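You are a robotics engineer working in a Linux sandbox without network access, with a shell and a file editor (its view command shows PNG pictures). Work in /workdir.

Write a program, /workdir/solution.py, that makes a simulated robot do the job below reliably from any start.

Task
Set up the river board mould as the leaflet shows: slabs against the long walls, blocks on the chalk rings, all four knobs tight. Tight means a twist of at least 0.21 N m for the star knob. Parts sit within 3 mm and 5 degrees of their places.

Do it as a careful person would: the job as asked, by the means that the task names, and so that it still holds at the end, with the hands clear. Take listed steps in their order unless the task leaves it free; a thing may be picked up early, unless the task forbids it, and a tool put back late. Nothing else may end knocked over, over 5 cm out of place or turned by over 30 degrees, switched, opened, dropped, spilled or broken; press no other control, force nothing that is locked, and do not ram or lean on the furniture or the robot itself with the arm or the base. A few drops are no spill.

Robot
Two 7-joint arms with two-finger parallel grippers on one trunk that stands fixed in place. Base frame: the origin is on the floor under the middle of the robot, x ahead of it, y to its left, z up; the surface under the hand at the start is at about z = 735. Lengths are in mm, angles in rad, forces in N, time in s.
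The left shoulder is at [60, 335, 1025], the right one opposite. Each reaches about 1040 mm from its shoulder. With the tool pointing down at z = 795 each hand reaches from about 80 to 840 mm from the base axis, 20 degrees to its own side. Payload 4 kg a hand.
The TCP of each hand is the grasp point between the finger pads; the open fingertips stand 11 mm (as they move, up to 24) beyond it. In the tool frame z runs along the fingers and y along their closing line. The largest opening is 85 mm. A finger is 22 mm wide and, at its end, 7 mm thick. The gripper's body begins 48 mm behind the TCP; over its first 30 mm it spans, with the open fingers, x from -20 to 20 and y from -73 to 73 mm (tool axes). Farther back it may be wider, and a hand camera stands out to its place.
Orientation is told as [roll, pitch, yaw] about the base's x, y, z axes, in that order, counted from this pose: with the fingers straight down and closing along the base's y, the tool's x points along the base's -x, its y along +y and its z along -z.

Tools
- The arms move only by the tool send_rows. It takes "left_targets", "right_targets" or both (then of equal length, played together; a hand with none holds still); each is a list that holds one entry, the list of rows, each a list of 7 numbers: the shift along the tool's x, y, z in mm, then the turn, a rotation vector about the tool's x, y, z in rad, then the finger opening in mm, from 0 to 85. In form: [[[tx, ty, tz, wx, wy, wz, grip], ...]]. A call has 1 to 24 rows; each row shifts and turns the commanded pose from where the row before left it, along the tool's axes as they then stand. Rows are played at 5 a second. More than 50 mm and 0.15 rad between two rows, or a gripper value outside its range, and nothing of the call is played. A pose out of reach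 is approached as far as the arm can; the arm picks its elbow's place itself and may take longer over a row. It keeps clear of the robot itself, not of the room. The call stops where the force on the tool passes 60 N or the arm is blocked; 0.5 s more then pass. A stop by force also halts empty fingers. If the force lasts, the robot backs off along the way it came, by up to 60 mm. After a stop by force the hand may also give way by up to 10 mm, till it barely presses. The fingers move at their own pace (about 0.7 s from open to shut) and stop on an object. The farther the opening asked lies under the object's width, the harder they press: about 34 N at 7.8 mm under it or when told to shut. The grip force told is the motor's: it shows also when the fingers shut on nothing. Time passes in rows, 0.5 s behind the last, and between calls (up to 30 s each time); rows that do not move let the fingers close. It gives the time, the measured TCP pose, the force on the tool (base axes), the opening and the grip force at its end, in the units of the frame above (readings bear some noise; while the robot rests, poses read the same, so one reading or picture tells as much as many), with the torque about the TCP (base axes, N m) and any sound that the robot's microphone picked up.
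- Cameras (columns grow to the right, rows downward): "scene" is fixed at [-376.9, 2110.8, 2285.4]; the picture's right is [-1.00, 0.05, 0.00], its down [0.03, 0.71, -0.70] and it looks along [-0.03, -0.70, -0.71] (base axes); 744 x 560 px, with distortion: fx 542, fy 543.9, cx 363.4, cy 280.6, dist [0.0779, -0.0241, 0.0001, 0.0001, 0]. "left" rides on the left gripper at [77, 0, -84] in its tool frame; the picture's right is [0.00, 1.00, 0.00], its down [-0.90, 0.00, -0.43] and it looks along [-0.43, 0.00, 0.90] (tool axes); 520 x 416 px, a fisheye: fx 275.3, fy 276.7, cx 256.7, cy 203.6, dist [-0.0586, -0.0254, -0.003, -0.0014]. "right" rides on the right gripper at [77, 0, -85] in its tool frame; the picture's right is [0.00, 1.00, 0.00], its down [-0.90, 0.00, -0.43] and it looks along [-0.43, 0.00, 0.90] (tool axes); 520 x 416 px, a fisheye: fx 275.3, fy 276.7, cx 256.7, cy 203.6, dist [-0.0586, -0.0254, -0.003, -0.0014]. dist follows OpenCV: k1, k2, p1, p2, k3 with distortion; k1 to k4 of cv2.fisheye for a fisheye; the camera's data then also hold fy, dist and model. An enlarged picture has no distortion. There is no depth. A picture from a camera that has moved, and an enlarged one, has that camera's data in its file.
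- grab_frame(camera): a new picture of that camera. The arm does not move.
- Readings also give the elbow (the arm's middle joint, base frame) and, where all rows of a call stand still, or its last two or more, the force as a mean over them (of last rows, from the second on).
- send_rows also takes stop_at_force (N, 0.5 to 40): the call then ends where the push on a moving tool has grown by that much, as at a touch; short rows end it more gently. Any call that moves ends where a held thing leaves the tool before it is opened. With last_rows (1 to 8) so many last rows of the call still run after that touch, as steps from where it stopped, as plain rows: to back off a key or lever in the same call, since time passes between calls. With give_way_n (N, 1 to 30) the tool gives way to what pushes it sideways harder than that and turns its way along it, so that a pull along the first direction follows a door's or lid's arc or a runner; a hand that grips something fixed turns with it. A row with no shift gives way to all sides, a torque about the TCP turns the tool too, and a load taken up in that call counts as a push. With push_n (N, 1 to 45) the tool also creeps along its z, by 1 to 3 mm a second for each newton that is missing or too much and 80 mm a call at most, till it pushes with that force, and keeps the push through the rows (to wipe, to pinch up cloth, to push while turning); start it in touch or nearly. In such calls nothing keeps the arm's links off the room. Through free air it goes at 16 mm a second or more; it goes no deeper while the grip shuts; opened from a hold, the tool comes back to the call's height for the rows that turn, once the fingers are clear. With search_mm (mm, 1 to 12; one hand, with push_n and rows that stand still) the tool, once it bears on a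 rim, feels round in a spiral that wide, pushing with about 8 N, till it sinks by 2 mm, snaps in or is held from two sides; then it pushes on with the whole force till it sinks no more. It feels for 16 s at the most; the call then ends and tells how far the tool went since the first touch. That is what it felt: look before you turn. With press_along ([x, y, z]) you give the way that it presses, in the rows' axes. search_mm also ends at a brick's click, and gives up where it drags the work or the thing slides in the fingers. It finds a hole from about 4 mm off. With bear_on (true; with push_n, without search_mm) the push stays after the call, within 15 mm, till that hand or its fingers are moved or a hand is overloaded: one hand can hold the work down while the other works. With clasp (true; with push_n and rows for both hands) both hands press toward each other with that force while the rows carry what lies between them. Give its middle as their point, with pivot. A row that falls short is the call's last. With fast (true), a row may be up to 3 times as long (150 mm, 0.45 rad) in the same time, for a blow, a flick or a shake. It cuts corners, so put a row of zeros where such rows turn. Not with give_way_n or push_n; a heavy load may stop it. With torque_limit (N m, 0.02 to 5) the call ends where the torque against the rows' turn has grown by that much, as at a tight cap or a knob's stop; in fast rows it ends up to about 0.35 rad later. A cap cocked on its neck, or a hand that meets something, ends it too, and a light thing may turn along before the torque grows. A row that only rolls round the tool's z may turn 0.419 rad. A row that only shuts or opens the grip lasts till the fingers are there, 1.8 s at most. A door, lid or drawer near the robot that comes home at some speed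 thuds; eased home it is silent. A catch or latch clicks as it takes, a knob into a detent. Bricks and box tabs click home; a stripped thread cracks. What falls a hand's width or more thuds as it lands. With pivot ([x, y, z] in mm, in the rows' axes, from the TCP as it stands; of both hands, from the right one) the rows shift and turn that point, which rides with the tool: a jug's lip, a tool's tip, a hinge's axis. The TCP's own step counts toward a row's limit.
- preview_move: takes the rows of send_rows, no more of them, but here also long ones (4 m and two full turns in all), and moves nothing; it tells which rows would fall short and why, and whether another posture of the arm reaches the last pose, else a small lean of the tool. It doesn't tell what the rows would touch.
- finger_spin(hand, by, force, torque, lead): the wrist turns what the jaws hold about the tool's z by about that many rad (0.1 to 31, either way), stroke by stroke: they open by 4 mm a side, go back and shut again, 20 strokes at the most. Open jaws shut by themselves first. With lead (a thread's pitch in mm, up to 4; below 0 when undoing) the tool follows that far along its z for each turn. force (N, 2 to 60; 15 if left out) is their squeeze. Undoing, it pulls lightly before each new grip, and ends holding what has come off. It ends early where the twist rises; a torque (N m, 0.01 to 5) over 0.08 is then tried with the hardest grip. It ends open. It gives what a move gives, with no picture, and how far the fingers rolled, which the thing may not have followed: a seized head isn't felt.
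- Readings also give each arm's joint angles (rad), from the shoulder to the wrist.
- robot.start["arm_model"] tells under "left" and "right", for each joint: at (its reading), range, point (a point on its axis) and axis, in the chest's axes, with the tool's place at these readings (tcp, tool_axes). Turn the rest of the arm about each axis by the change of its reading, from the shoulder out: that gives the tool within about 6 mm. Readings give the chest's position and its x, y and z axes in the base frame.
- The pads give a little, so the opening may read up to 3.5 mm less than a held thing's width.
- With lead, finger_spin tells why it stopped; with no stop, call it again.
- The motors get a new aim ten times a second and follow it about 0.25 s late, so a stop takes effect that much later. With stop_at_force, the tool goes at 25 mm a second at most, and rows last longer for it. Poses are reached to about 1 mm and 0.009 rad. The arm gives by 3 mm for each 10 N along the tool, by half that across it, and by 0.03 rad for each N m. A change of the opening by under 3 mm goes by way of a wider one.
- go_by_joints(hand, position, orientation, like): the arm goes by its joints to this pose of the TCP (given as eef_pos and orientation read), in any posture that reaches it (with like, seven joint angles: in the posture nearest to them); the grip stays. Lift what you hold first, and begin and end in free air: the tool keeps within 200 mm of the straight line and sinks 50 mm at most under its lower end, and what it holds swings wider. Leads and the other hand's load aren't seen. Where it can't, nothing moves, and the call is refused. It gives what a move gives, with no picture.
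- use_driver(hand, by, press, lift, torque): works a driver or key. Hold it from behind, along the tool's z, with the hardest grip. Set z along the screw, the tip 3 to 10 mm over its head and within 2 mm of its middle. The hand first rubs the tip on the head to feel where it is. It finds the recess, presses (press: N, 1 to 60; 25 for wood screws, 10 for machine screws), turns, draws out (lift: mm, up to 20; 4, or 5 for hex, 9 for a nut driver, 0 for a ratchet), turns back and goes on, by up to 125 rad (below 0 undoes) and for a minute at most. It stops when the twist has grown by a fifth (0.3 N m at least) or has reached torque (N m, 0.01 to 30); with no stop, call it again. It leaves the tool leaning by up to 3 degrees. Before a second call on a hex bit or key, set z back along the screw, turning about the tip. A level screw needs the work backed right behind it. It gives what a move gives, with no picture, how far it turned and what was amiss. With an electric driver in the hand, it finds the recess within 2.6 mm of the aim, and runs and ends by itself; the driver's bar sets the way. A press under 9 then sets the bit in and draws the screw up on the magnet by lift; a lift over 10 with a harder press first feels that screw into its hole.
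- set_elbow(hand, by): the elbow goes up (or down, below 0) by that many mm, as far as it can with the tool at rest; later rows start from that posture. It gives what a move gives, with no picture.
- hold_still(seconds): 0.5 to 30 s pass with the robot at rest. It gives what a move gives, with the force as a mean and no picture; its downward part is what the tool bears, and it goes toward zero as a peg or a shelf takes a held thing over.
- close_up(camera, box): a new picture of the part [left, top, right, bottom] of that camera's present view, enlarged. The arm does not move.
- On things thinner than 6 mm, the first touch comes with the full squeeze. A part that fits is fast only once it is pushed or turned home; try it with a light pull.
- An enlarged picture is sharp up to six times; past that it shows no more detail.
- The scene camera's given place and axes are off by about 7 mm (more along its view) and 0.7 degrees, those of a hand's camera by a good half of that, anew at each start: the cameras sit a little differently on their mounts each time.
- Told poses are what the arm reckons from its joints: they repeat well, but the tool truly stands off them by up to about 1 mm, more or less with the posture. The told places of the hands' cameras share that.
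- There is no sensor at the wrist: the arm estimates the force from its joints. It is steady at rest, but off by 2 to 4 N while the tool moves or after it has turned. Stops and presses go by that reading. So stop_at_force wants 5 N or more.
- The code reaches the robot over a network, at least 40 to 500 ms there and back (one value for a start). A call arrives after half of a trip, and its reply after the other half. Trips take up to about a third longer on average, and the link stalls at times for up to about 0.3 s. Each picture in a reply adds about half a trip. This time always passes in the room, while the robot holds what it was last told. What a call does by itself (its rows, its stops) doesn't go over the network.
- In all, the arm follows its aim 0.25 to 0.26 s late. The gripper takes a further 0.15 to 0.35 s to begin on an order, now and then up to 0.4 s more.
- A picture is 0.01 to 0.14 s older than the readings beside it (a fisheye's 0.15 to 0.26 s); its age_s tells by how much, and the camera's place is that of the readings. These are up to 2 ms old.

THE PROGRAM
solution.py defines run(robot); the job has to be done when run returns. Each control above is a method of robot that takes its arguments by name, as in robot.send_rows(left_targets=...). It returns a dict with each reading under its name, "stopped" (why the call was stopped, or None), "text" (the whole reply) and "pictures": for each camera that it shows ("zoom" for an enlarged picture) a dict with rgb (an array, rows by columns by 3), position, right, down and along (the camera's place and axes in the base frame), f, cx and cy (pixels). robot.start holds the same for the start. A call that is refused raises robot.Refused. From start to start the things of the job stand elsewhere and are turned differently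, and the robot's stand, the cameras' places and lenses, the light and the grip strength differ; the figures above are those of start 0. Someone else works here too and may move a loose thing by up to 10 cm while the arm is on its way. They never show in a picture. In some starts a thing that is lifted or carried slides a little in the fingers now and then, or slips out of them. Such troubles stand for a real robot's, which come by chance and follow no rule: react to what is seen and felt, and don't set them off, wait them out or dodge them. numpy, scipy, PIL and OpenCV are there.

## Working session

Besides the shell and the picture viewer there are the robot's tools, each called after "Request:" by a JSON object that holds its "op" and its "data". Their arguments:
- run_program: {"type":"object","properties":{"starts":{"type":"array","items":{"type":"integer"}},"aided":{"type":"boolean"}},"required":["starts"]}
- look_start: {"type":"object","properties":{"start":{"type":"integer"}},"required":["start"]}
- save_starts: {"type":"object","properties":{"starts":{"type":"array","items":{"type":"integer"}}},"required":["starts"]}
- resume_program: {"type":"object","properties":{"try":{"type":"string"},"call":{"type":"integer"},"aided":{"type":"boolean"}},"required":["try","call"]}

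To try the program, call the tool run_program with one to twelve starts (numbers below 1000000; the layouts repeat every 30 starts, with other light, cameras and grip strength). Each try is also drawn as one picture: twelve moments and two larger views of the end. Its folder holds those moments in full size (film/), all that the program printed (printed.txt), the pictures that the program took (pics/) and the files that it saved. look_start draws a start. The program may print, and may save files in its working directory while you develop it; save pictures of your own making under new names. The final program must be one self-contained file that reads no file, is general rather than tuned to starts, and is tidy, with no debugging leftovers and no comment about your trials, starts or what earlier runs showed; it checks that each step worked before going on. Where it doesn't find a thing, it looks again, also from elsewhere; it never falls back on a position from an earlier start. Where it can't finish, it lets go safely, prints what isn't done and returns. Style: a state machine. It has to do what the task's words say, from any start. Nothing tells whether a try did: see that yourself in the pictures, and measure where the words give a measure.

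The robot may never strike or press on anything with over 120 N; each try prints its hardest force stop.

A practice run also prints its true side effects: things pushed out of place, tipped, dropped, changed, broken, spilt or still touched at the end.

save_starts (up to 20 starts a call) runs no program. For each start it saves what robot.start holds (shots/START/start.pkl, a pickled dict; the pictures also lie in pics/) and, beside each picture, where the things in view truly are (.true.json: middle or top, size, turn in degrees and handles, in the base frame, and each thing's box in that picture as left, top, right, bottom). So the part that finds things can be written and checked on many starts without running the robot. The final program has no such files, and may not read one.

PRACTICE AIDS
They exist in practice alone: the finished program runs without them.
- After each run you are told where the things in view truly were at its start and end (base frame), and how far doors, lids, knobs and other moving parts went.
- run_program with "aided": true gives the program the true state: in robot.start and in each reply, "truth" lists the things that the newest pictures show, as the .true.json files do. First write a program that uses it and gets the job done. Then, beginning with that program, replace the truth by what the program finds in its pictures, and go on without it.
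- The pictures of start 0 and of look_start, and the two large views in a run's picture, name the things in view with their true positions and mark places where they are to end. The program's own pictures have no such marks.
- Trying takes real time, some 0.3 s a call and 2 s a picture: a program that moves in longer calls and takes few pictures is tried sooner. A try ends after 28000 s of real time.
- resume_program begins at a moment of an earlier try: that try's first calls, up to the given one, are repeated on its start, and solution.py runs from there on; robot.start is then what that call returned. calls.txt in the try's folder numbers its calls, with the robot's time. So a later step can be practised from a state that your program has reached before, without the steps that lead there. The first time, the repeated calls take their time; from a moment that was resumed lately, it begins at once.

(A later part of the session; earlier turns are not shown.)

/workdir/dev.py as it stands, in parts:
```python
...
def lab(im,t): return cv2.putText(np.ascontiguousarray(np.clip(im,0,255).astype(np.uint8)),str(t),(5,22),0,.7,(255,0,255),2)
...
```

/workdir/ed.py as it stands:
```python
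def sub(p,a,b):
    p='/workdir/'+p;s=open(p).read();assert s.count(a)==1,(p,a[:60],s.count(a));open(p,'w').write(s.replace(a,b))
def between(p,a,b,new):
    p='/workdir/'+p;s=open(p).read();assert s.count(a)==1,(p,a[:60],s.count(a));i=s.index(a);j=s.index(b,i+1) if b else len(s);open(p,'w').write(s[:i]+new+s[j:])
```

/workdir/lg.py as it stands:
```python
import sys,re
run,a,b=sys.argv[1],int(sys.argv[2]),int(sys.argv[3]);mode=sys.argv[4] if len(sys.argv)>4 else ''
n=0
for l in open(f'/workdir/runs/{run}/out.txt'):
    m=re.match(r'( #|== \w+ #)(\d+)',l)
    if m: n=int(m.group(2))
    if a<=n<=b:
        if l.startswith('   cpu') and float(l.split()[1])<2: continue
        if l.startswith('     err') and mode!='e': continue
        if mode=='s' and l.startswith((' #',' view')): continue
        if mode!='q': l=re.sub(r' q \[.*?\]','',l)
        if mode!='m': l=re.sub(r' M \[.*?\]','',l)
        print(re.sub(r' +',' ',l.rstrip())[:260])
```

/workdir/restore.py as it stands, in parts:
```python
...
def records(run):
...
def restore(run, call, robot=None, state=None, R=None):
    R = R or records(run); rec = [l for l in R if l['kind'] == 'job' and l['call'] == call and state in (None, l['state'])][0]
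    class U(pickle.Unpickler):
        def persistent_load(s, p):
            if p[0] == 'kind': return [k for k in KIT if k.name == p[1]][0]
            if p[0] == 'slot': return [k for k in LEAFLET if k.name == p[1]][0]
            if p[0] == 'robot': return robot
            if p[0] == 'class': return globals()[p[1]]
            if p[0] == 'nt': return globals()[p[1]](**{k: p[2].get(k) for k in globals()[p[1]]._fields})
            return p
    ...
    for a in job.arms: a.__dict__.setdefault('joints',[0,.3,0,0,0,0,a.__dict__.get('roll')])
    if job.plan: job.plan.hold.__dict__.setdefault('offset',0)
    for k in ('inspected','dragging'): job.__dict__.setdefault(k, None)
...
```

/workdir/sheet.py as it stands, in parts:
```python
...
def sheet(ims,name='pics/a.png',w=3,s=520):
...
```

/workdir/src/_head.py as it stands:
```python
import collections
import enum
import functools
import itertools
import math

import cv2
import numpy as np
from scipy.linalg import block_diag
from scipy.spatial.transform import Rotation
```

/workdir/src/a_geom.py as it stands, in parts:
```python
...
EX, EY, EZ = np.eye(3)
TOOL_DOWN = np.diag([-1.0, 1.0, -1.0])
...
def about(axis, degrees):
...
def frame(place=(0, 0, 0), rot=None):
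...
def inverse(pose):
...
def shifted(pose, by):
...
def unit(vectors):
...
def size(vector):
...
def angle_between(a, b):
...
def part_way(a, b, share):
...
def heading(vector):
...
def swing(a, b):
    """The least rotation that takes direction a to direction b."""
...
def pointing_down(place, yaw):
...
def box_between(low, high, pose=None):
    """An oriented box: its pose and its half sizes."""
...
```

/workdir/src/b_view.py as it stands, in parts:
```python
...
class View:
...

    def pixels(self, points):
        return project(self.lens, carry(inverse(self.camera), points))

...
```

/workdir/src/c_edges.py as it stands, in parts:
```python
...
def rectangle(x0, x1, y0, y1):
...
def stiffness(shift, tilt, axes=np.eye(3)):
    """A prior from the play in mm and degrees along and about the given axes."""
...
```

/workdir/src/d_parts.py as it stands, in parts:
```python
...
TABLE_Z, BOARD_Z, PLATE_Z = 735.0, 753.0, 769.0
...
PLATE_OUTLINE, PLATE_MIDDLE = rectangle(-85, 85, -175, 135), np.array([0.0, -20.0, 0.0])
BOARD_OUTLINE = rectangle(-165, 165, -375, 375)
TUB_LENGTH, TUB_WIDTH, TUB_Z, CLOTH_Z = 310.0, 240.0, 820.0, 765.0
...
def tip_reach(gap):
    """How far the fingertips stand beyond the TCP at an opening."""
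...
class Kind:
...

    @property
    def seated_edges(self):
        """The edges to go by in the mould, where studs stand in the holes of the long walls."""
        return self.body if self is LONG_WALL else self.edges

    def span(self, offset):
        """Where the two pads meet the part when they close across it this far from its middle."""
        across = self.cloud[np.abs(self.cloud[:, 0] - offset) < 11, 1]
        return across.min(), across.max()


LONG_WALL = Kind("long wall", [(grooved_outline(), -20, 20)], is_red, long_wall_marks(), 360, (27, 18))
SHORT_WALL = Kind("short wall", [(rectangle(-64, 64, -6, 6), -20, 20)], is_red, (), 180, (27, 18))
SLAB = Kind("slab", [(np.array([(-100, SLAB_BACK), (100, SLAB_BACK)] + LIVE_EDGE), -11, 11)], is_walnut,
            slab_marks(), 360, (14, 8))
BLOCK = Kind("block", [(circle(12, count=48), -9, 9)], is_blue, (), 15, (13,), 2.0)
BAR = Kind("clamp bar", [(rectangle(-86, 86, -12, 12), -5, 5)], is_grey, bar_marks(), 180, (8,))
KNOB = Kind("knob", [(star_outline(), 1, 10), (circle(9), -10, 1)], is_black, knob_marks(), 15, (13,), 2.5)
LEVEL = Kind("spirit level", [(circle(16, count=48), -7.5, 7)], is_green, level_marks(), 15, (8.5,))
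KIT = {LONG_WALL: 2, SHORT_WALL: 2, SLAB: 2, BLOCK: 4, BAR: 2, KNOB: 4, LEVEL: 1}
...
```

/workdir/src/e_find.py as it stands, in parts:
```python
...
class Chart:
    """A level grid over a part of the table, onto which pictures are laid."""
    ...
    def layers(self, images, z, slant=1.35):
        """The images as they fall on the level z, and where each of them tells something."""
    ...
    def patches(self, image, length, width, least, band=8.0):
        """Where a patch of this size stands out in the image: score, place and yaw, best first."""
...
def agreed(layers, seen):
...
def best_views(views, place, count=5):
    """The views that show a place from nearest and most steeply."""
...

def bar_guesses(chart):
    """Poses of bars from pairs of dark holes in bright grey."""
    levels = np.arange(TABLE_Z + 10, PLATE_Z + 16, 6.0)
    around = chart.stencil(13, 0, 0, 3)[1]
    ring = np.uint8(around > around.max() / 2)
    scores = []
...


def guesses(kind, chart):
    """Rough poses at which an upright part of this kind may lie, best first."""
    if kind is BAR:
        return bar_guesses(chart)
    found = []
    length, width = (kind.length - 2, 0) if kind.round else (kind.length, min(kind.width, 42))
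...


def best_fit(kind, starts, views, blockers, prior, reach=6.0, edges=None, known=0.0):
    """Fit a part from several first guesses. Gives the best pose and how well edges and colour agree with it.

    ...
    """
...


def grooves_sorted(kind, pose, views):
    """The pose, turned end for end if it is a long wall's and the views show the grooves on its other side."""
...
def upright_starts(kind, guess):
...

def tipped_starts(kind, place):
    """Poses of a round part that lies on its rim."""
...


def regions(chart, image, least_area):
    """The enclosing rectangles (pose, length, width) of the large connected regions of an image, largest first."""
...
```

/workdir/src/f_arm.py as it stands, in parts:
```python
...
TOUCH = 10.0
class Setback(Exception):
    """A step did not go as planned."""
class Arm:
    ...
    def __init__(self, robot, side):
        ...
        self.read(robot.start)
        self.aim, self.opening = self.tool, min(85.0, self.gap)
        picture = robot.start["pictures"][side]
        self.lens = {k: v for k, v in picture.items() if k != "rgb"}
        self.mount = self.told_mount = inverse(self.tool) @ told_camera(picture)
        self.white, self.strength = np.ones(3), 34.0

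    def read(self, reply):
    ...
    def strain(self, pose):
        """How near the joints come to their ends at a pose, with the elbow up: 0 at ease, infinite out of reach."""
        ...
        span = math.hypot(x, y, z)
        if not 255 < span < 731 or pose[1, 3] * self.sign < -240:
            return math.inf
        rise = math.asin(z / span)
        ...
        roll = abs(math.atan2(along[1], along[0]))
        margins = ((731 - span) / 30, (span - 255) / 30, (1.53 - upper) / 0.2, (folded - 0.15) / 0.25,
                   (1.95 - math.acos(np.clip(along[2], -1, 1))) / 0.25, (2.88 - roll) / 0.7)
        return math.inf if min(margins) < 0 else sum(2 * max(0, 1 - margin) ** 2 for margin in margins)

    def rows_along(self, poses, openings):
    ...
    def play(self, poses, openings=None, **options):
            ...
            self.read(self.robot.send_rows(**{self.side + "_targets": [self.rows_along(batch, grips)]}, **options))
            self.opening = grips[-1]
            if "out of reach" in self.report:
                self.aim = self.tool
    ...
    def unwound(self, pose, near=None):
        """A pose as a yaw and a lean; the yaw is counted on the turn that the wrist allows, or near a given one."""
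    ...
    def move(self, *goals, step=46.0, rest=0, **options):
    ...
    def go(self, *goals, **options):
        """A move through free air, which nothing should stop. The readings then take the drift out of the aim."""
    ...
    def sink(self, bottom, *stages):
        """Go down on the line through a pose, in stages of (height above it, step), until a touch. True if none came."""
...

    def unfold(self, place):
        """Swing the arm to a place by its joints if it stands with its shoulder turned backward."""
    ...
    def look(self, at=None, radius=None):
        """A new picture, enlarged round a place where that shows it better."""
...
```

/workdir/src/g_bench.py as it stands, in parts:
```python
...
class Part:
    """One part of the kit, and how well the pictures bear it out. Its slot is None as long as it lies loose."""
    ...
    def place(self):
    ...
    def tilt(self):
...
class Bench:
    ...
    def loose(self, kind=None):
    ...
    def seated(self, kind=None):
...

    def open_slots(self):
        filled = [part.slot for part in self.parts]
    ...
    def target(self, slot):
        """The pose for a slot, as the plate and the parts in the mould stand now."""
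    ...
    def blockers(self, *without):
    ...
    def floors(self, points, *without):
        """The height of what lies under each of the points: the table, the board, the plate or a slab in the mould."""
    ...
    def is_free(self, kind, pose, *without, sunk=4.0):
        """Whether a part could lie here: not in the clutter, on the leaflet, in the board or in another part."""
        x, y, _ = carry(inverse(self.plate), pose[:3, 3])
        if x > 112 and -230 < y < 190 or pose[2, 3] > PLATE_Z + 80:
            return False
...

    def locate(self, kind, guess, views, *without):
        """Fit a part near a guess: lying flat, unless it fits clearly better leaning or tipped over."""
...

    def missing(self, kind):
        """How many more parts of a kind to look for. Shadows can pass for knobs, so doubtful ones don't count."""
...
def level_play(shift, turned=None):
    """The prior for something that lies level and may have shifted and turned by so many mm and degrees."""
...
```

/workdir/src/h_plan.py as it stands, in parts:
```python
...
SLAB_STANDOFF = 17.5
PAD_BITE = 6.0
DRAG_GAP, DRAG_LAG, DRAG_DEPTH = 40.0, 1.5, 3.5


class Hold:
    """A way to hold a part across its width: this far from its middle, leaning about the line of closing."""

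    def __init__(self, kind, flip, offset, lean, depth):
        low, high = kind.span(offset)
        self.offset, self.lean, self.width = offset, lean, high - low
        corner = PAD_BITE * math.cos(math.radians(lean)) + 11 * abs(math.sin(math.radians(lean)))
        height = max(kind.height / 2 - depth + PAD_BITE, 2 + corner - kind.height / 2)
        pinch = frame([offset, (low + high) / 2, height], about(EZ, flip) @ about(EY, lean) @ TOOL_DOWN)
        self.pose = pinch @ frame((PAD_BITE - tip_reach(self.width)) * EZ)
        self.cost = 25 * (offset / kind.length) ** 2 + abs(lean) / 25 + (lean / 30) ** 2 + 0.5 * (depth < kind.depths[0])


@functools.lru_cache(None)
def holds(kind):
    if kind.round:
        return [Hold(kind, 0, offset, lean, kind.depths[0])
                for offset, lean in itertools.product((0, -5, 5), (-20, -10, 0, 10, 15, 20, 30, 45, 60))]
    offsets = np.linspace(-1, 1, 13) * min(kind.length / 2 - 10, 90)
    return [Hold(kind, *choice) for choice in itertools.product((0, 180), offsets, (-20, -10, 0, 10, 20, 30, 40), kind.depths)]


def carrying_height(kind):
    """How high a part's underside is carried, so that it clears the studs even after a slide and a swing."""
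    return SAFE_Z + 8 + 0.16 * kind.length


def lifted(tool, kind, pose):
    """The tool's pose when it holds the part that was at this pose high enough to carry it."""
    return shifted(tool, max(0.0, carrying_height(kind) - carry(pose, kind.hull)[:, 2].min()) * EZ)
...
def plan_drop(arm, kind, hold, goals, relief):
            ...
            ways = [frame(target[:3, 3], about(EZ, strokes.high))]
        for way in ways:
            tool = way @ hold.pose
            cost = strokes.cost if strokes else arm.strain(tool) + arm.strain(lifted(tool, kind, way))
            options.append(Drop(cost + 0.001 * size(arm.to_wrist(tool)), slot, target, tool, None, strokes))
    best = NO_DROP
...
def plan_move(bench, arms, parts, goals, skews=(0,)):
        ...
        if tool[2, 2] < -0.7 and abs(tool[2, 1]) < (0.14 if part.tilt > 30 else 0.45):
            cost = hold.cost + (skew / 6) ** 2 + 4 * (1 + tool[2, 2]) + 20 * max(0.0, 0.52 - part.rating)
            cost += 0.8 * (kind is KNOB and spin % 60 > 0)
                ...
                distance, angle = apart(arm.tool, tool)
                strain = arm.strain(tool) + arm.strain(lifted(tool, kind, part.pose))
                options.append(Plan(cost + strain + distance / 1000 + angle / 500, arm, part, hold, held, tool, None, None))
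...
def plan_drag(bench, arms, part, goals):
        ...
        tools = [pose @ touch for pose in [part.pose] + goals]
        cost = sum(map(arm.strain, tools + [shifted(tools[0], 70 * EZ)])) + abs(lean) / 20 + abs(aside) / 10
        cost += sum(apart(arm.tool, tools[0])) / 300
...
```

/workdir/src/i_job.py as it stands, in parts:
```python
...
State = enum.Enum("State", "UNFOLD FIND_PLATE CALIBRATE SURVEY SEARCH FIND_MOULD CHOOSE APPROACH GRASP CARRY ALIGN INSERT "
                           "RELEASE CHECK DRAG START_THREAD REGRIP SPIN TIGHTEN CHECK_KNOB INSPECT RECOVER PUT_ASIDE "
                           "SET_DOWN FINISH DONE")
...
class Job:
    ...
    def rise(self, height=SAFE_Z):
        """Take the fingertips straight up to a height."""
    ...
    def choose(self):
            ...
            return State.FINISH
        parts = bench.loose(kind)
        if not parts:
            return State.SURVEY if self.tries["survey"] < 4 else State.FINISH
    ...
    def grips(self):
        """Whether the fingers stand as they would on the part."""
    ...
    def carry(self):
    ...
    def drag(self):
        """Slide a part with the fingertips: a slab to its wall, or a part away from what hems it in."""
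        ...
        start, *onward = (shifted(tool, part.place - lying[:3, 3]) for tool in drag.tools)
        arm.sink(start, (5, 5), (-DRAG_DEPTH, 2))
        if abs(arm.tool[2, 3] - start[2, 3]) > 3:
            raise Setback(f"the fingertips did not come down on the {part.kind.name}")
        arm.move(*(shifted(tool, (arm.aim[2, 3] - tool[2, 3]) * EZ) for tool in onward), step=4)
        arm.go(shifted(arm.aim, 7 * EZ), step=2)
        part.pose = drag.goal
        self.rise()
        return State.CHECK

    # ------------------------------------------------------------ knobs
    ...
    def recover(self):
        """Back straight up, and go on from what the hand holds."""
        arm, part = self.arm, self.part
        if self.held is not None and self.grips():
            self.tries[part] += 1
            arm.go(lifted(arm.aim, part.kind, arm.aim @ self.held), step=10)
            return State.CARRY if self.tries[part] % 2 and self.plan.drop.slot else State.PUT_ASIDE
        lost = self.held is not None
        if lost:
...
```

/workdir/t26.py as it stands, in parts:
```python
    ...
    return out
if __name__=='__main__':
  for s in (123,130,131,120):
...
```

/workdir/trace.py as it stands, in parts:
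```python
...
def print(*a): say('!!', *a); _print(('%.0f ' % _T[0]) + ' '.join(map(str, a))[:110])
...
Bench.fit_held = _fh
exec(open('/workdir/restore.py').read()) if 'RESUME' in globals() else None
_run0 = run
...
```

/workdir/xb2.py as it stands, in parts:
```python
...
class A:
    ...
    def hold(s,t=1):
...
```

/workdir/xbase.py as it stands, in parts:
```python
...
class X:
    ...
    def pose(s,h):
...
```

```bash
cd /workdir; for r in 024_start137 024_start139 024_start140 024_start142; do echo "## $r"; grep 'out of reach' runs/$r/out.txt | grep ' #' | grep -v raise_elbow | head -2| sed 's/ F \[.* q / q /; s/hand out of reach, approached as far as the arm can//' | tr -s ' ' | cut -c1-300; done; python lg.py 024_start137 684 690 q | cut -c1-230; python lg.py 025_start6 53 58 q | cut -c1-200
```

```text
## 024_start137
 #687 1379.9 go<travel l [425.3, -148.7, 910.6] [0.012, -0.369, 2.424] q [ 0.87 1.26 -0.1 0.18 0.01 2.07 -0.2 ] left : row 24 (row 24: joint 6 at its end (1 is at the shoulder); short by 1.0 mm and 0.07 rad)
 #690 1386.0 go<travel l [423.9, -147.4, 909.9] [0.012, -0.368, 2.363] q [ 0.88 1.25 -0.09 0.2 0.02 2.06 -0.14] left : row 5 (row 5: joint 6 at its end (1 is at the shoulder); short by 2.0 mm and 0.122 rad)
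## 024_start139
 #736 1426.3 go<travel l [309.3, -191.6, 876.6] [0.005, -0.621, 0.803] q [1.42 1.06 0.12 0.85 0.4 1.6 0.93] left : row 7 (row 7: the arm would meet the other arm; short by 6.0 mm and 0.087 rad)
 #738 1427.8 go<rise l [309.4, -191.4, 876.6] [0.005, -0.621, 0.804] q [1.42 1.06 0.12 0.85 0.4 1.6 0.93] left : row 1 (row 1: the arm would meet the other arm; short by 4.0 mm and 0.0 rad)
## 024_start140
 #487 941.6 go<travel l [320.8, -208.9, 845.1] [-0.043, -0.766, 0.244] q [ 1.14 1.07 -0.7 1.32 1.35 1.51 0.75] left : row 23 (row 23: the arm would meet the other arm; short by 10.0 mm and 0.0 rad)
 #490 952.2 go<travel l [321.8, -209.6, 845.2] [-0.044, -0.766, 0.245] q [ 1.14 1.07 -0.7 1.31 1.35 1.51 0.75] left : row 8 (row 8: the arm would meet the other arm; short by 9.0 mm and 0.0 rad)
## 024_start142
 #614 1343.9 go<travel l [33.7, -37.7, 889.5] [0.124, -0.553, 0.728] q [ 1.5 0.77 -0.52 1.52 0.45 1.52 0.22] left : row 12 (row 12: the arm would meet the robot's body; short by 4.0 mm and 0.052 rad)
 #617 1350.2 go<travel l [34.4, -37.1, 897.0] [0.124, -0.553, 0.73] q [ 1.5 0.76 -0.52 1.52 0.44 1.54 0.23] left : row 4 (row 4: the arm would meet the robot's body; short by 5.0 mm and 0.07 rad)
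 #685 1360.5 go<travel l [437.0, -167.1, 960.3] [-0.002, 0.0, -1.396] F [-0.5, 5.5, 1.3] gap 85.2 0.1 q [ 1.31 1.02 1.24 0.88 -0.95 1.69 -2.23]
 view 152 look_from<look_round l fisheye
 plate [680.61 -55.24 769.01] yaw -0.2 up [ 0.01 0.02 100. ]
 part spirit level [ 499.33 -302.09 760.25] yaw 1.7 up [ -0. 0. 100.] 0.68
 part knob [ 431.13 -129.17 747.35] yaw 172.0 up [-98.47 -15.8 7.29] 0.54
 cpu 9.9
== CHOOSE #686 t 1360
 plan knob [ 431.13 -129.17 747.35] yaw 172.0 up [-98.47 -15.8 7.29] r0.54 left cost 12.3 hold [12.56 0. 16.58] lean 45 open 32/48/44 None
 cpu 2.5
== APPROACH #686 t 1360
 #687 1379.9 go<travel l [425.3, -148.7, 910.6] [0.012, -0.369, 2.424] F [-2.2, 6.4, 3.4] gap 48.4 0.0 q [ 0.87 1.26 -0.1 0.18 0.01 2.07 -0.2 ] left hand out of reach, approached as far as the arm can: row 24 (row 24: joint 6 at i
!! APPROACH: a pose was out of reach
 plan knob [ 431.13 -129.17 747.35] yaw 172.0 up [-98.47 -15.8 7.29] r0.54 left cost 12.3 hold [12.56 0. 16.58] lean 45 open 32/48/44 None
== RECOVER #687 t 1380
 #688 1380.7 grip<recover l [425.2, -148.7, 910.8] [0.012, -0.369, 2.424] F [-1.8, 6.5, 3.1] gap 48.4 0.1 q [ 0.87 1.26 -0.09 0.18 0.01 2.07 -0.2 ]
 #689 1381.8 go<rise l [425.2, -148.7, 910.8] [0.012, -0.369, 2.424] F [-1.8, 6.5, 3.3] gap 48.4 0.2 q [ 0.87 1.26 -0.09 0.18 0.01 2.07 -0.2 ]
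 knob [-249.18 -74.91 -21.69] yaw 172.1 up [-98.41 -16.19 7.28] r0.54 None | plate [680.61 -55.24 769.01] yaw -0.2 up [
== CHOOSE #689 t 1382
 plan knob [ 431.13 -129.17 747.35] yaw 172.0 up [-98.47 -15.8 7.29] r0.54 left cost 12.3 hold [12.56 0. 16.58] lean 45 open 32/48/44 None
 cpu 2.5
== APPROACH #689 t 1382
 #690 1386.0 go<travel l [423.9, -147.4, 909.9] [0.012, -0.368, 2.363] F [-1.0, 5.3, 4.0] gap 48.4 0.0 q [ 0.88 1.25 -0.09 0.2 0.02 2.06 -0.14] left hand out of reach, approached as far as the arm can: row 5 (row 5: joint 6 at its
!! APPROACH: a pose was out of reach
 plan knob [ 431.13 -129.17 747.35] yaw 172.0 up [-98.47 -15.8 7.29] r0.54 left cost 12.3 hold [12.56 0. 16.58] lean 45 open 32/48/44 None
== RECOVER #690 t 1386
 #53 146.0 grip<grasp l [388.7, -166.5, 781.5] [0.001, 0.525, 0.74] F [-0.4, 1.5, 1.1] gap 27.5 28.1 q [ 0.48 1.06 -0.49 1.27 -0.13 0.92 1.73]
 #54 148.0 go<grasp l [388.6, -167.0, 811.3] [0.0, 0.524, 0.741] F [-0.9, 0.2, -0.5] gap 27.5 27.8 q [ 0.48 1.02 -0.5 1.26 -0.13 0.96 1.71]
 knob [-198.96 -67.62 -5.99] yaw 102.3 up [ 0.06 -0.07 100. ] r0.68 None | plate [ 580.38 -105. 769. ] yaw 0.1 up [
tumble knob inf 0
 #55 153.7 go<travel l [446.7, -216.3, 900.7] [-0.005, -0.785, 0.745] F [4.3, 3.2, 1.8] gap 27.5 26.9 q [1.26 1.42 0.19 0.04 0.58 1.94 1.34] left hand out of reach, approached as far as the arm can: r
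!! tumble knob a pose was out of reach
 #56 155.8 grip<tumble l [446.7, -216.0, 900.4] [-0.004, -0.784, 0.744] F [3.6, 4.3, 2.6] gap 50.0 0.1 q [1.26 1.42 0.19 0.04 0.58 1.94 1.34] heard: thud
 #57 162.0 go<rise l [446.5, -213.7, 931.5] [-0.012, -0.784, 0.744] F [3.5, 0.7, 2.1] gap 50.0 0.1 q [ 1.25 1.39 -0.14 0.02 0.92 1.97 1.38] left hand out of reach, approached as far as the arm can: ro
!! mess knob a pose was out of reach
== APPROACH #57 t 162
 #58 165.2 go<travel l [449.6, -199.8, 932.3] [-0.014, -0.733, 0.824] F [3.5, 1.4, 2.0] gap 40.0 0.1 q [ 1.22 1.37 -0.15 0.04 0.87 2. 1.32] left hand out of reach, approached as far as the arm can: ro
!! APPROACH: a pose was out of reach
 plan block [ 443.34 -217.43 761.99] yaw -0.8 up [ -0. 0. 100.] r0.86 left cost 5.7 hold [12.94 0. 17.96] lean 45 open 24/40/50 None
!! no grasp block State.RECOVER
== RECOVER #58 t 165
```

```bash
cd /workdir; cp -r src src_024; cat > e1.py <<'EOF'
from ed import *
# ---- arm
sub('src/f_arm.py','        self.white, self.strength = np.ones(3), 34.0\n','        self.white, self.strength, self.failures = np.ones(3), 34.0, []\n')
sub('src/f_arm.py','        if not 255 < span < 731 or pose[1, 3] * self.sign < -240:\n','        if not 255 < span < 731 or min(pose[1, 3] * self.sign, (y + self.shoulder[1]) * self.sign) < -240:\n')
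sub('src/f_arm.py','''        margins = ((731 - span) / 30, (span - 255) / 30, (1.53 - upper) / 0.2, (folded - 0.15) / 0.25,
                   (1.95 - math.acos(np.clip(along[2], -1, 1))) / 0.25, (2.88 - roll) / 0.7)
        return math.inf if min(margins) < 0 else sum(2 * max(0, 1 - margin) ** 2 for margin in margins)
''','''        bend = math.acos(min(along[2], 1.0)) + max(0.0, span - 700) / 150
        margins = ((731 - span) / 30, (span - 255) / 30, (x - 120) / 50, (1.53 - upper) / 0.2, (folded - 0.15) / 0.25,
                   (1.95 - bend) / 0.25, (2.88 - roll) / 0.7)
        return math.inf if min(margins) < 0 else sum(2 * max(0, 1 - margin) ** 2 for margin in margins)

    def reluctance(self, pose):
        """The strain at a pose, and more for each time that a step has failed at a pose like it."""
        return self.strain(pose) + sum(2 * (np.abs(pose - other) < (0.25, 0.25, 0.25, 15)).all() for other in self.failures)
''')
sub('src/f_arm.py','''    def unfold(self, place):''','''    def back_out(self):
        """Draw the hand up and inward if it has come to the end of its reach."""
        if "out of reach" in self.report:
            easy = pointing_down([450, 150 * self.sign, 1050], self.unwound(self.aim)[0])
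            self.move(part_way(self.aim, easy, 0.3), step=5, stop_at_force=2 * TOUCH)

    def unfold(self, place):''')
# ---- plan
between('src/h_plan.py','class Hold:','def carrying_height','''class Hold:
    """A way to hold a part across its width: this far from its middle, leaning about the line of closing.

    Where the lean is more than the hand can have over the board, the part is set down with a tilt that makes up for it.
    """

    def __init__(self, kind, flip, offset, lean, depth):
        low, high = kind.span(offset)
        self.offset, self.lean, self.width, self.tilt = offset, lean, high - low, max(0, lean - MOST_LEAN)
        corner = PAD_BITE * abs(math.cos(math.radians(lean))) + 11 * abs(math.sin(math.radians(lean)))
        height = max(kind.height / 2 - depth + PAD_BITE, 2 + corner - kind.height / 2) * (1 if lean <= 90 else -1)
        pinch = frame([offset, (low + high) / 2, height], about(EZ, flip) @ about(EY, lean) @ TOOL_DOWN)
        self.pose = pinch @ frame((PAD_BITE - tip_reach(self.width)) * EZ)
        lean = min(abs(lean), 50)
        self.cost = 25 * (offset / kind.length) ** 2 + lean / 25 + (lean / 30) ** 2 + self.tilt / 20
        self.cost += 0.5 * (depth < kind.depths[0])


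@functools.lru_cache(None)
def holds(kind):
    """The steep leans are for round parts that lie on their rim or upside down. A knob only rights itself from a small tilt."""
    if kind.round:
        leans = (-20, -10, 0, 10, 15, 20, 30, 45, 60, 75, 150) + (() if kind is KNOB else (90,))
        return [Hold(kind, 0, offset, lean, kind.depths[0]) for offset, lean in itertools.product((0, -5, 5), leans)]
    offsets = np.linspace(-1, 1, 13) * min(kind.length / 2 - 10, 90)
    return [Hold(kind, *choice) for choice in itertools.product((0, 180), offsets, (-20, -10, 0, 10, 20, 30, 40), kind.depths)]


''')
sub('src/h_plan.py','PAD_BITE = 6.0\n','PAD_BITE, MOST_LEAN = 6.0, 60\n')
sub('src/h_plan.py','''        for way in ways:
            tool = way @ hold.pose
            cost = strokes.cost if strokes else arm.strain(tool) + arm.strain(lifted(tool, kind, way))
''','''        if hold.tilt:
            ways = [kind.lying(way[:3, :3] @ about(EY, -hold.tilt), target[:3, 3] - kind.height / 2 * EZ) for way in ways]
        for way in ways:
            tool = way @ hold.pose
            cost = strokes.cost if strokes else arm.reluctance(tool) + arm.strain(lifted(tool, kind, way))
''')
sub('src/h_plan.py','+ 4 * (1 + tool[2, 2]) +','+ 8 * (1 + tool[2, 2]) +')
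sub('src/h_plan.py','strain = arm.strain(tool) + arm.strain(lifted(tool, kind, part.pose))','strain = arm.reluctance(tool) + arm.strain(lifted(tool, kind, part.pose))')
sub('src/h_plan.py','cost = sum(map(arm.strain, tools + [shifted(tools[0], 70 * EZ)]))','cost = sum(map(arm.reluctance, tools + [shifted(tools[0], 70 * EZ)]))')
# ---- parts
sub('src/d_parts.py','''    def span(self, offset):''','''    def lying(self, rot, foot):
        """The pose in which the part, turned like this, touches a level floor with its middle over a point of it."""
        return frame(foot - (self.cloud @ rot[2]).min() * EZ, rot)

    def span(self, offset):''')
# ---- job
sub('src/i_job.py','''        arm.sink(start, (5, 5), (-DRAG_DEPTH, 2))
        if abs(arm.tool[2, 3] - start[2, 3]) > 3:
            raise Setback(f"the fingertips did not come down on the {part.kind.name}")
        arm.move(*(shifted(tool, (arm.aim[2, 3] - tool[2, 3]) * EZ) for tool in onward), step=4)
        arm.go(shifted(arm.aim, 7 * EZ), step=2)
        part.pose = drag.goal
        self.rise()
        return State.CHECK
''','''        arm.sink(start, (5, 5), (0.5, 2))
        if arm.tool[2, 3] - start[2, 3] > 3:
            raise Setback(f"the fingertips did not come down on the {part.kind.name}")
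        arm.move(*(shifted(tool, -DRAG_DEPTH * EZ) for tool in [start] + onward), step=4)
        arm.go(shifted(arm.aim, 7 * EZ), step=2)
        self.rise()
        starts = [part_way(part.pose, drag.goal, share) for share in np.linspace(0, 1, 5)]
        part.pose = best_fit(part.kind, starts, [arm.look()], self.bench.blockers(part), level_play(8, 10), 4.0)[0]
        return State.CHECK
''')
sub('src/i_job.py','''        parts = bench.loose(kind)
        if not parts:''','''        parts = [part for part in bench.loose(kind) if bench.on_plate(part)] or bench.loose(kind)
        if not parts:''')
sub('src/i_job.py','''        arm, part = self.arm, self.part
        if self.held is not None and self.grips():''','''        arm, part = self.arm, self.part
        for each in self.arms:
            each.back_out()
        if self.plan:
            self.plan.arm.failures.append(self.plan.tool if self.held is None else self.plan.drop.tool)
        if self.held is not None and self.grips():''')
sub('src/g_bench.py','''    def open_slots(self):''','''    def on_plate(self, part):
        return self.floors(part.place[None])[0] > BOARD_Z + 5

    def open_slots(self):''')
sub('src/g_bench.py','''        """Whether a part could lie here: not in the clutter, on the leaflet, in the board or in another part."""
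        x, y, _ = carry(inverse(self.plate), pose[:3, 3])
        if x > 112 and -230 < y < 190 or pose[2, 3] > PLATE_Z + 80:''','''        """Whether a part could lie here: not off the table, in the clutter, on the leaflet, in the board or in a part."""
        x, y, _ = carry(inverse(self.plate), pose[:3, 3])
        if x > 112 and -230 < y < 190 or pose[2, 3] > PLATE_Z + 80 or pose[0, 3] < self.board[0, 3] - TO_TABLE_EDGE:''')
sub('src/d_parts.py','BOARD_OUTLINE = rectangle(-165, 165, -375, 375)','BOARD_OUTLINE, TO_TABLE_EDGE = rectangle(-165, 165, -375, 375), 200.0')
sub('restore.py',"    if job.plan: job.plan.hold.__dict__.setdefault('offset',0)","    for a in job.arms: a.__dict__.setdefault('failures',[])\n    if job.plan: job.plan.hold.__dict__.setdefault('offset',0); job.plan.hold.__dict__.setdefault('tilt',0)")
EOF
python e1.py; python build.py trace.py; cat t18.py | head -30; python - <<'EOF'
from dev import *
for r in ('025_start16','025_start15','025_start6'):
    for l in records(r):
        if l['kind']=='case': t=l['thing']; print(r,t['name'],t['centre'],t['yaw'],t['tilt'],l['views'],list(t) if r[-1]=='6' and len(r)==10 else '')
    print([(l['state'],l['call']) for l in records(r) if l['kind']=='job'][-3:])
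EOF
```

```text
2162 lines
from t9 import *
from t12 import park,true_bench
import dev
def survey_bench(run):
    f='pics/bench_%s.pkl'%run
    if not os.path.exists(f):
        p,views=prep(run);B=Bench(p);B.map_surroundings(views)
        chart=Chart(views,p[:2,3]-(265,540),p[:2,3]+(200,560),3.0)
        for k in KIT: B.find(k,chart)
        pickle.dump((B.plate,B.board,B.clutter,[(q.kind.name,q.pose,q.rating) for q in B.parts]),open(f,'wb'))
    p,b,c,P=pickle.load(open(f,'rb'));B=Bench(p);B.board,B.clutter=b,c
    B.parts=[Part([k for k in KIT if k.name==n][0],x,r) for n,x,r in P]
    class R: start=pickle.load(open('shots/%s/start.pkl'%run.split('start')[1],'rb'))
    arms=[Arm(R,h) for h in('left','right')];[park(a) for a in arms]
    return B,arms
def simulate(B,arms):
    o=[]
    for n in range(24):
        sl=[x for x in B.open_slots() if B.loose(x.kind)]
        if not sl: break
        k=sl[0].kind;parts=B.loose(k);P=plan_next(B,arms,parts)
        if P is None and k in (SLAB,BAR):
            D=plan_freeing(B,arms,parts[0])
            if D: o.append(f'DRAG {k.name} {D.arm.side} c{D.cost:.1f} {(D.goal[:3,3]-parts[0].place).round()}');parts[0].pose=D.goal;continue
        if P is None: o.append(f'NOPLAN {k.name} {parts[0].place.round()} t{parts[0].tilt:.0f}');B.parts.remove(parts[0]);continue
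        tag='' if P.drop.slot else 'DETOUR '
        if P.cost>3.2+1.5*(k is KNOB)+3*(k is SLAB) or tag or P.hold.lean>10*(k is SLAB): o.append(f"{tag}{k.name[:7]} {P.arm.side[0]} c{P.cost:.1f} lean{P.hold.lean} off{(P.hold.pose@[0,0,18,1])[0]:.0f} sp{(P.opening-P.hold.width)/2:.0f}/{(P.drop.opening-P.hold.width)/2:.0f}"+(f" rng{P.drop.strokes.high-P.drop.strokes.low:.0f}" if P.drop.strokes else ''))
        P.part.pose=P.drop.tool@P.held;P.arm.tool=P.drop.tool;P.part.moved_aside|=not P.drop.slot
        if k is SLAB and P.drop.slot:
            C=plan_slab_drag(B,arms,P.part)
025_start16 long mould wall [539.0, 182.0, 761.0] -169.0 90 [44, 45, 46, 47, 48] 
025_start16 short mould wall [427.0, 277.0, 765.0] -180.0 90 [49, 50, 51, 52, 53] 
025_start16 hold-down block [617.0, -94.0, 778.0] 83.0 180 [54, 55, 56, 57, 58] 
025_start16 star knob [378.0, -324.0, 763.0] 110.0 180 [59, 60, 61, 62, 63] 
[('GRASP', 82), ('SURVEY', 90), ('FINISH', 173)]
025_start15 long mould wall [539.0, 323.0, 761.0] 174.0 90 [45, 46, 47, 48, 49] 
025_start15 short mould wall [427.0, 428.0, 765.0] -179.0 90 [50, 51, 52, 53, 54] 
025_start15 live-edge walnut slab [570.0, 80.0, 780.0] 73.0 180 [55, 56, 57, 58, 59] 
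025_start15 hold-down block [590.0, 13.0, 778.0] -19.0 180 [60, 61, 62, 63, 64] 
025_start15 star knob [409.0, -195.0, 766.0] 66.0 57 [65, 66, 67, 68, 69] 
[('GRASP', 99), ('SURVEY', 108), ('FINISH', 200)]
025_start6 star knob [475.0, -151.0, 767.0] 75.0 90 [41, 42, 43, 44, 45] ['name', 'centre', 'size', 'yaw', 'tilt', 'foot_top_z']
[('RECOVER', 64), ('SURVEY', 66), ('FINISH', 117)]
```

```bash
cd /workdir; cat > e1.py <<'EOF'
from ed import *
sub('src/f_arm.py','''        return self.strain(pose) + sum(2 * (np.abs(pose - other) < (0.25, 0.25, 0.25, 15)).all() for other in self.failures)
''','''        return self.strain(pose) + sum(2 * (np.abs(pose - other)[:2] < (0.2, 0.2, 0.2, 15)).all() for other in self.failures)
''')
sub('src/f_arm.py','        self.aim, self.opening = self.tool, min(85.0, self.gap)\n','        self.aim, self.goal, self.opening = self.tool, self.tool, min(85.0, self.gap)\n')
sub('src/f_arm.py','            self.opening = grips[-1]\n','            self.goal, self.opening = poses[-1], grips[-1]\n')
sub('src/i_job.py','''        for each in self.arms:
            each.back_out()
        if self.plan:
            self.plan.arm.failures.append(self.plan.tool if self.held is None else self.plan.drop.tool)
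''','''        if arm:
            arm.failures.append(arm.goal)
        for each in self.arms:
            each.back_out()
''')
sub('restore.py',"a.__dict__.setdefault('failures',[])","a.__dict__.setdefault('failures',[]); a.__dict__.setdefault('goal',a.aim)")
EOF
python e1.py; python - <<'EOF'
from dev import *
ims=[]
for r,ns in (('025_start16',(45,50,60)),('025_start15',(46,51,56)),('024_start143',(71,72,73))):
    V={l['number']:l for l in records(r) if l['kind']=='view'}
    ims+=[lab(V[n]['cam']['rgb'],n) for n in ns]
sheet(ims,w=3,s=480)
EOF
```

```text
(no output)
```

View /workdir/pics/a.png

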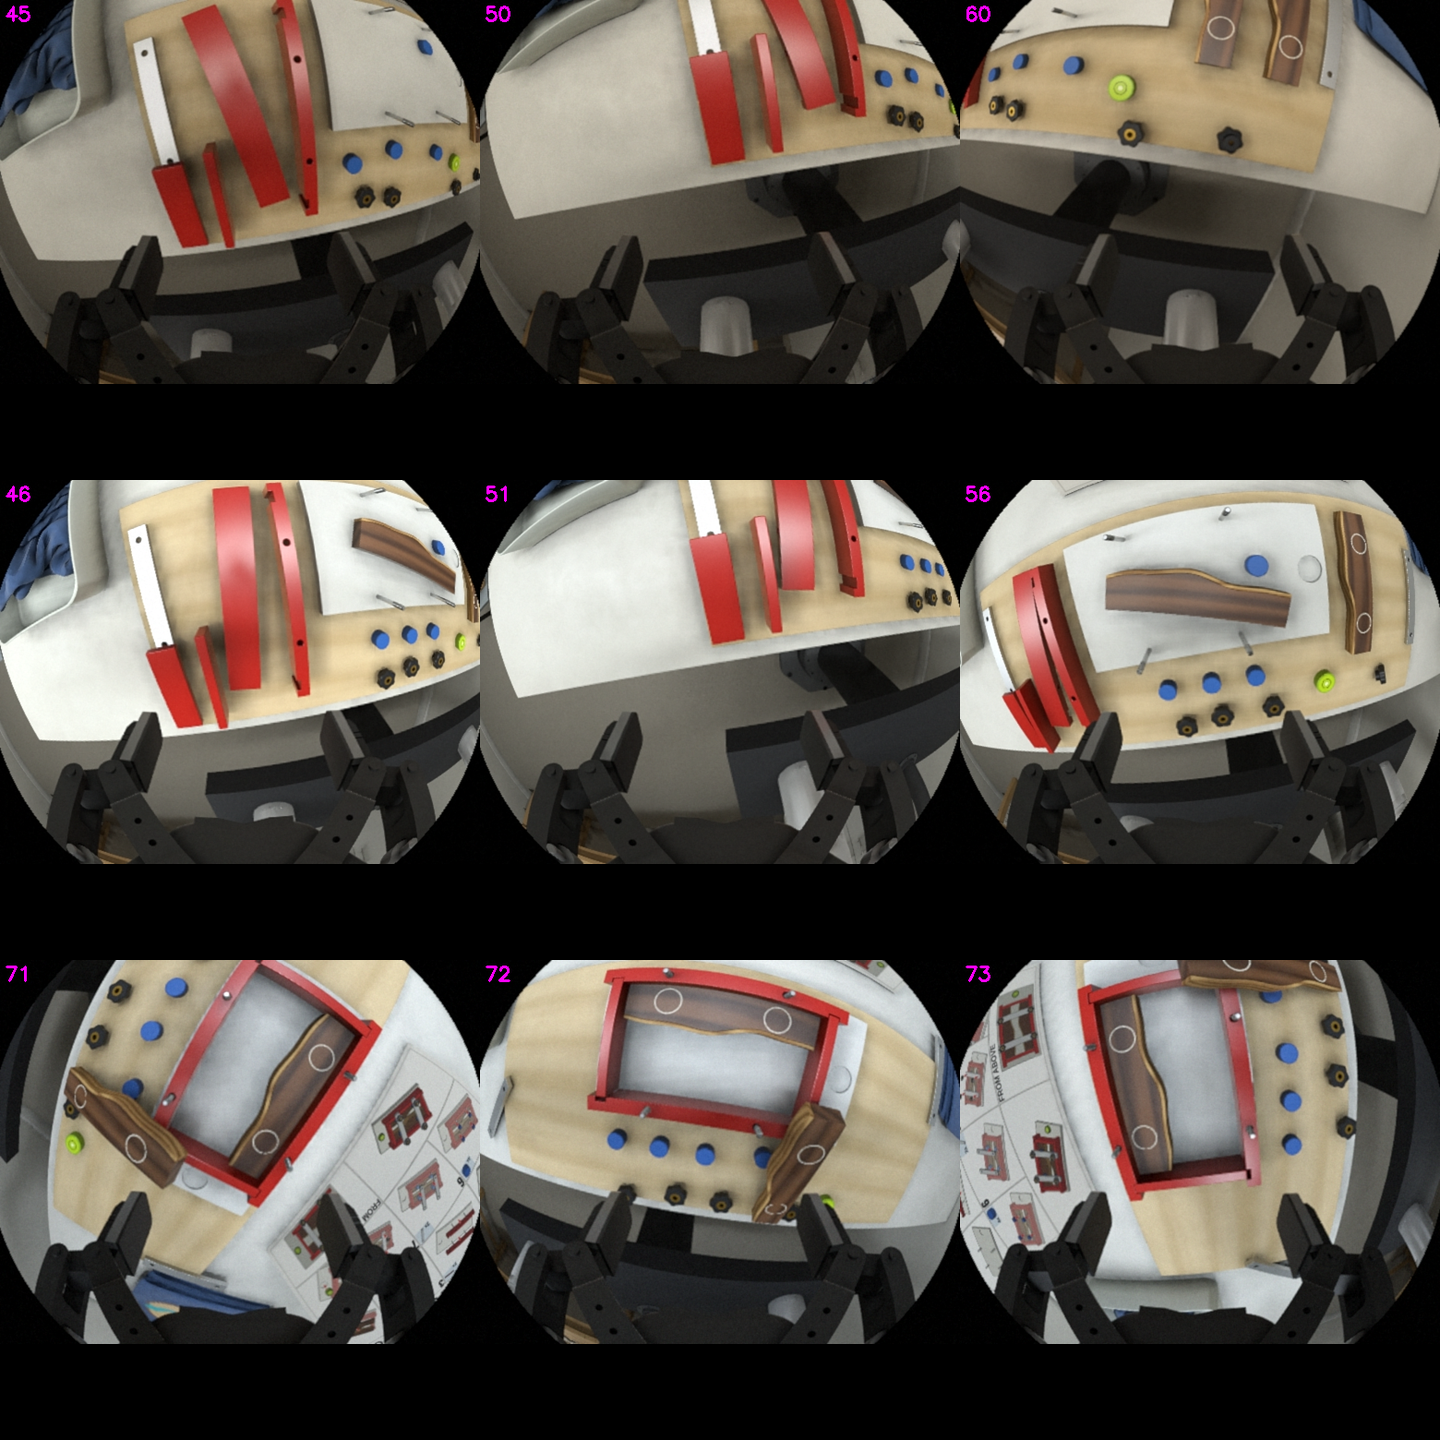

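```bash
cd /workdir; cat > e1.py <<'EOF'
from ed import *
sub('src/b_view.py','''    def pixels(self, points):''','''    def beside(self, clouds):
        """0 where the picture shows one of these convex clouds of points, else 1."""
        mask = np.ones(self.clear.shape, np.float32)
        for cloud in clouds:
            cv2.fillConvexPoly(mask, cv2.convexHull(np.round(self.pixels(cloud)).astype(np.int32)), 0)
        return cv2.erode(mask, np.ones((3, 3), np.uint8))

    def pixels(self, points):''')
sub('src/e_find.py','''def bar_guesses(chart):
    """Poses of bars from pairs of dark holes in bright grey."""
    levels = np.arange(TABLE_Z + 10, PLATE_Z + 16, 6.0)
''','''def bar_guesses(chart, highest):
    """Poses of bars from pairs of dark holes in bright grey."""
    levels = np.arange(TABLE_Z + 10, highest, 6.0)
''')
sub('src/e_find.py','        return bar_guesses(chart)\n','        return bar_guesses(chart, PLATE_Z + 16)\n')
sub('src/e_find.py','''def best_fit(kind, starts''','''def tumbled_guesses(kind, chart, known):
    """Rough poses of a long part that has fallen, from the space that all views show in its colour beside known parts."""
    if kind is BAR:
        return bar_guesses(chart, PLATE_Z + 70)
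    clouds = [carry(part.pose, part.kind.hull) for part in known if part.kind.colour is kind.colour]
    images = [kind.colour(*view.tint) * view.beside(clouds) for view in chart.views]
    levels = np.arange(TABLE_Z + 4, PLATE_Z + 80, 6.0)
    volume = np.array([agreed(*chart.layers(images, z)) for z in levels])
    level, row, column = np.nonzero(volume > 0.6)
    points, found = np.c_[chart.xy[row, column], levels[level]], []
    for _, xy, yaw in chart.patches(volume.max(0), 0.9 * kind.length, 36, 0.2)[:4]:
        near = points[(np.abs((points[:, :2] - xy) @ about(EZ, yaw)[:2, :2]) < (kind.length / 2 + 12, 32)).all(1)]
        if len(near) > 50:
            axis = np.linalg.eigh(np.cov(near.T))[1][:, -1]
            found.append(frame(near.mean(0), swing(axis * [1, 1, 0], axis) @ about(EZ, heading(axis))))
    return found


def best_fit(kind, starts''')
between('src/e_find.py','def tipped_starts','def regions','''def tumbled_starts(kind, guess, foot):
    """Poses of a round part that has tipped over at a foot point, or of a long one rolled about its axis."""
    if kind.round:
        return [kind.lying(about(EZ, yaw) @ about(EY, tilt) @ about(EZ, spin), foot) for yaw in range(0, 360, 30)
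                for tilt in kind.rests[1:] for spin in ((0, 30) if kind is KNOB else (0,)) if tilt < 180 or not yaw]
    return [way @ frame(rot=about(EX, roll)) for lift in (0, 10) for way in upright_starts(kind, shifted(guess, lift * EZ))
            for roll in range(0, 360 if kind in (LONG_WALL, SLAB) else 180, 30)]


''')
sub('src/d_parts.py','''    def span(self, offset):''','''    @property
    def rests(self):
        """The tilts at which it can lie on a level floor."""
        return {KNOB: (0, 57, 90, 180), LEVEL: (0, 90, 180), SLAB: (0, 90, 180)}.get(self, (0, 90))

    def settled(self, rot):
        """The nearest way to lie on a level floor."""
        side = unit(rot[2] * [self.round, 1, 0])
        ups = [math.cos(tilt) * EZ + math.sin(tilt) * side for tilt in np.radians(self.rests)]
        return swing(rot @ max(ups, key=lambda up: up @ rot[2]), EZ) @ rot

    def span(self, offset):''')
between('src/g_bench.py','    def locate(self','    def missing','''    def locate(self, kind, guess, views, *without, tumbled=False):
        """Fit a part near a guess: standing upright, unless it fits clearly better lying another way or leaning."""
        blockers = self.blockers(*without) + [box_between([*BOARD_OUTLINE[0], -20], [*BOARD_OUTLINE[2], -1], self.board)]

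        def foot(pose):
            return np.r_[pose[:2, 3], self.floors(pose[None, :3, 3], *without)]

        def on_floor(rot, near):
            return best_fit(kind, upright_starts(kind, kind.lying(rot, foot(near))), views, blockers, level_play(8, 10))

        def explains(rest, free):
            alike = angle_between(free[0][:3, 2], rest[0][:3, 2]) < (30 if kind.round else 3.5) and abs((free[0] - rest[0])[2, 3]) < 7
            return rest[1] > free[1] - (0.25 if alike else 0.1) and self.is_free(kind, rest[0], *without)

        best = on_floor(about(EZ, heading(guess[:3, 0])), guess)
        starts = upright_starts(kind, guess)
        if best[1] < 0.55 and kind.round or tumbled:
            starts += tumbled_starts(kind, guess, foot(guess))
        free = best_fit(kind, starts, views, blockers, stiffness([8, 8, 3 + 5 * tumbled], 10))
        if not explains(best, free):
            best = best_fit(kind, [kind.lying(kind.settled(free[0][:3, :3]), foot(free[0]))], views, blockers, level_play(8, 10))
        pose, rating = best if explains(best, free) else free
        return grooves_sorted(kind, pose, views), rating

    def find(self, kind, chart, tumbled=False):
        """Add the parts of a kind that are missing, as far as the chart's views show them."""
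        places = []
        for guess in tumbled_guesses(kind, chart, self.parts) if tumbled else guesses(kind, chart):
            if (tumbled or self.is_free(kind, guess, sunk=10)) and all(size(guess[:2, 3] - other[:2, 3]) > 14 for other in places):
                places.append(guess)
        found = [self.locate(kind, guess, best_views(chart.views, guess[:3, 3], 4), tumbled=tumbled)
                 for guess in places[:self.missing(kind) + 5]]
        for pose, rating in sorted(found, key=lambda fit: -fit[1]):
            if self.missing(kind) and rating > 0.4 and self.is_free(kind, pose, sunk=8):
                self.parts.append(Part(kind, pose, rating))

''')
EOF
python e1.py
cat > t30.py <<'EOF'
from dev import *
import time
NAMES={'long mould wall':LONG_WALL,'short mould wall':SHORT_WALL,'live-edge walnut slab':SLAB,'hold-down block':BLOCK,'star knob':KNOB}
def kind_of(t):
    n=t['name']
    return NAMES.get(n) or (BAR if 'bar' in n else LEVEL if 'level' in n else None)
def report(B,T,only=None):
    T=[t for t in T if kind_of(t)];used=set();o=[]
    for p in B.parts:
        if only and p not in only: continue
        c=[(size(np.array(t['centre'])-p.place),i) for i,t in enumerate(T) if kind_of(t) is p.kind]
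        d,i=min(c);t=T[i]
        if d<25: used.add(i)
        if d>2.5 or p.tilt>1 or t.get('tilt',0)>3 or only: o.append(f"{p.kind.name} r{p.rating:.2f} d{(p.place-t['centre']).round()} tilt {p.tilt:.0f}/{t.get('tilt',0)}")
    if not only: o+=[f"MISSED {t['name']} {t.get('tilt',0)}" for i,t in enumerate(T) if i not in used]
    return o
def stock(B,views):
    B.parts=B.seated();chart=Chart(views,B.plate[:2,3]-(265,540),B.plate[:2,3]+(200,560),3.0)
    for k in KIT: B.find(k,chart)
    for k in KIT:
        if B.missing(k) and not k.round: B.find(k,chart,True)
if __name__=='__main__':
  for r in ('025_start16','025_start15','025_start6'):
    R=records(r);call=[l['call'] for l in R if l['kind']=='job'][-1];job,_,_=restore(r,call,R=R);T=[l for l in R if l['kind']=='truth'][0]['things']
    B=job.bench;t0=time.time();stock(B,job.views);print(r,'%.0fs'%(time.time()-t0),*report(B,T),sep='\n  ')
    full=list(B.parts)
    for l in R:
        if l['kind']!='case': continue
        k=kind_of(l['thing']);c=np.array(l['thing']['centre']);V=[job.view_no(n) for n in l['views']]
        B.parts=[p for p in full if size(p.place-c)>25];n=len(B.parts);t0=time.time();ch=Chart(V[:3],c[:2]-220,c[:2]+220,2.5)
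        B.find(k,ch)
        if B.missing(k) and not k.round: B.find(k,ch,True)
        new=B.parts[n:];o=report(B,T,new) if new else ['NONE '+k.name]
        for p in new:
            p.pose,p.rating=B.locate(k,p.pose,[V[4] if k.round else V[3]],p);o+=report(B,T,[p])
        print('   case %.0fs'%(time.time()-t0),*o,sep=' | ')
EOF
python t30.py
```

```text
025_start16
  34s
  knob r0.62 d[-2. -1.  0.] tilt 180/180
  knob r0.59 d[-10. 114.  -0.] tilt 0/180
  long wall r0.47 d[22.  4. -0.] tilt 90/90
  short wall r0.58 d[ 1.  0. -6.] tilt 90/90
  MISSED clamp bar 0
  MISSED hold-down block 180
   case 3s | long wall r0.69 d[ 0. -0. -0.] tilt 90/90 | long wall r0.72 d[ 0. -1. -0.] tilt 90/90
   case 1s | short wall r0.48 d[132. -92.  -0.] tilt 0/0 | short wall r0.00 d[132. -92.  -0.] tilt 0/0
   case 1s | block r0.78 d[-2. -1. -0.] tilt 0/180 | block r0.74 d[-1. -0.  0.] tilt 0/180
   case 3s | knob r0.68 d[-1. -0. -0.] tilt 180/180 | knob r0.79 d[1. 1. 7.] tilt 176/180
025_start15
  30s
  knob r0.66 d[-1.  1.  0.] tilt 57/57
  knob r0.63 d[  0. -72.  -0.] tilt 0/0
  long wall r0.67 d[13. -1. -0.] tilt 90/90
  short wall r0.88 d[ 1.  1. -1.] tilt 90/90
  slab r0.63 d[ 0.  7. -0.] tilt 180/180
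  MISSED clamp bar 0
  MISSED hold-down block 180
   case 3s | long wall r0.75 d[ 0.  1. -0.] tilt 90/90 | long wall r0.70 d[ 0.  0. -0.] tilt 90/90
   case 1s | short wall r0.55 d[130. -94.  26.] tilt 5/0 | short wall r0.00 d[131. -93.  -0.] tilt 0/0
   case 4s | slab r0.87 d[-1.  0.  0.] tilt 180/180 | slab r0.83 d[-1. -1.  0.] tilt 180/180
   case 2s | block r0.82 d[ 0.  0. -0.] tilt 0/180 | block r0.82 d[ 0. -0.  0.] tilt 0/180
   case 10s | knob r0.67 d[-1.  1.  0.] tilt 57/57 | knob r0.65 d[2. 2. 7.] tilt 59/57
025_start6
  20s
  clamp bar r0.80 d[ 0. -1.  0.] tilt 8/9
  knob r0.60 d[-90. -79.  -4.] tilt 0/90
  knob r0.54 d[ 0. -1.  2.] tilt 90/90
   case 10s | knob r0.66 d[ 1. -1.  2.] tilt 90/90 | knob r0.66 d[ 1. -0.  2.] tilt 90/90
```

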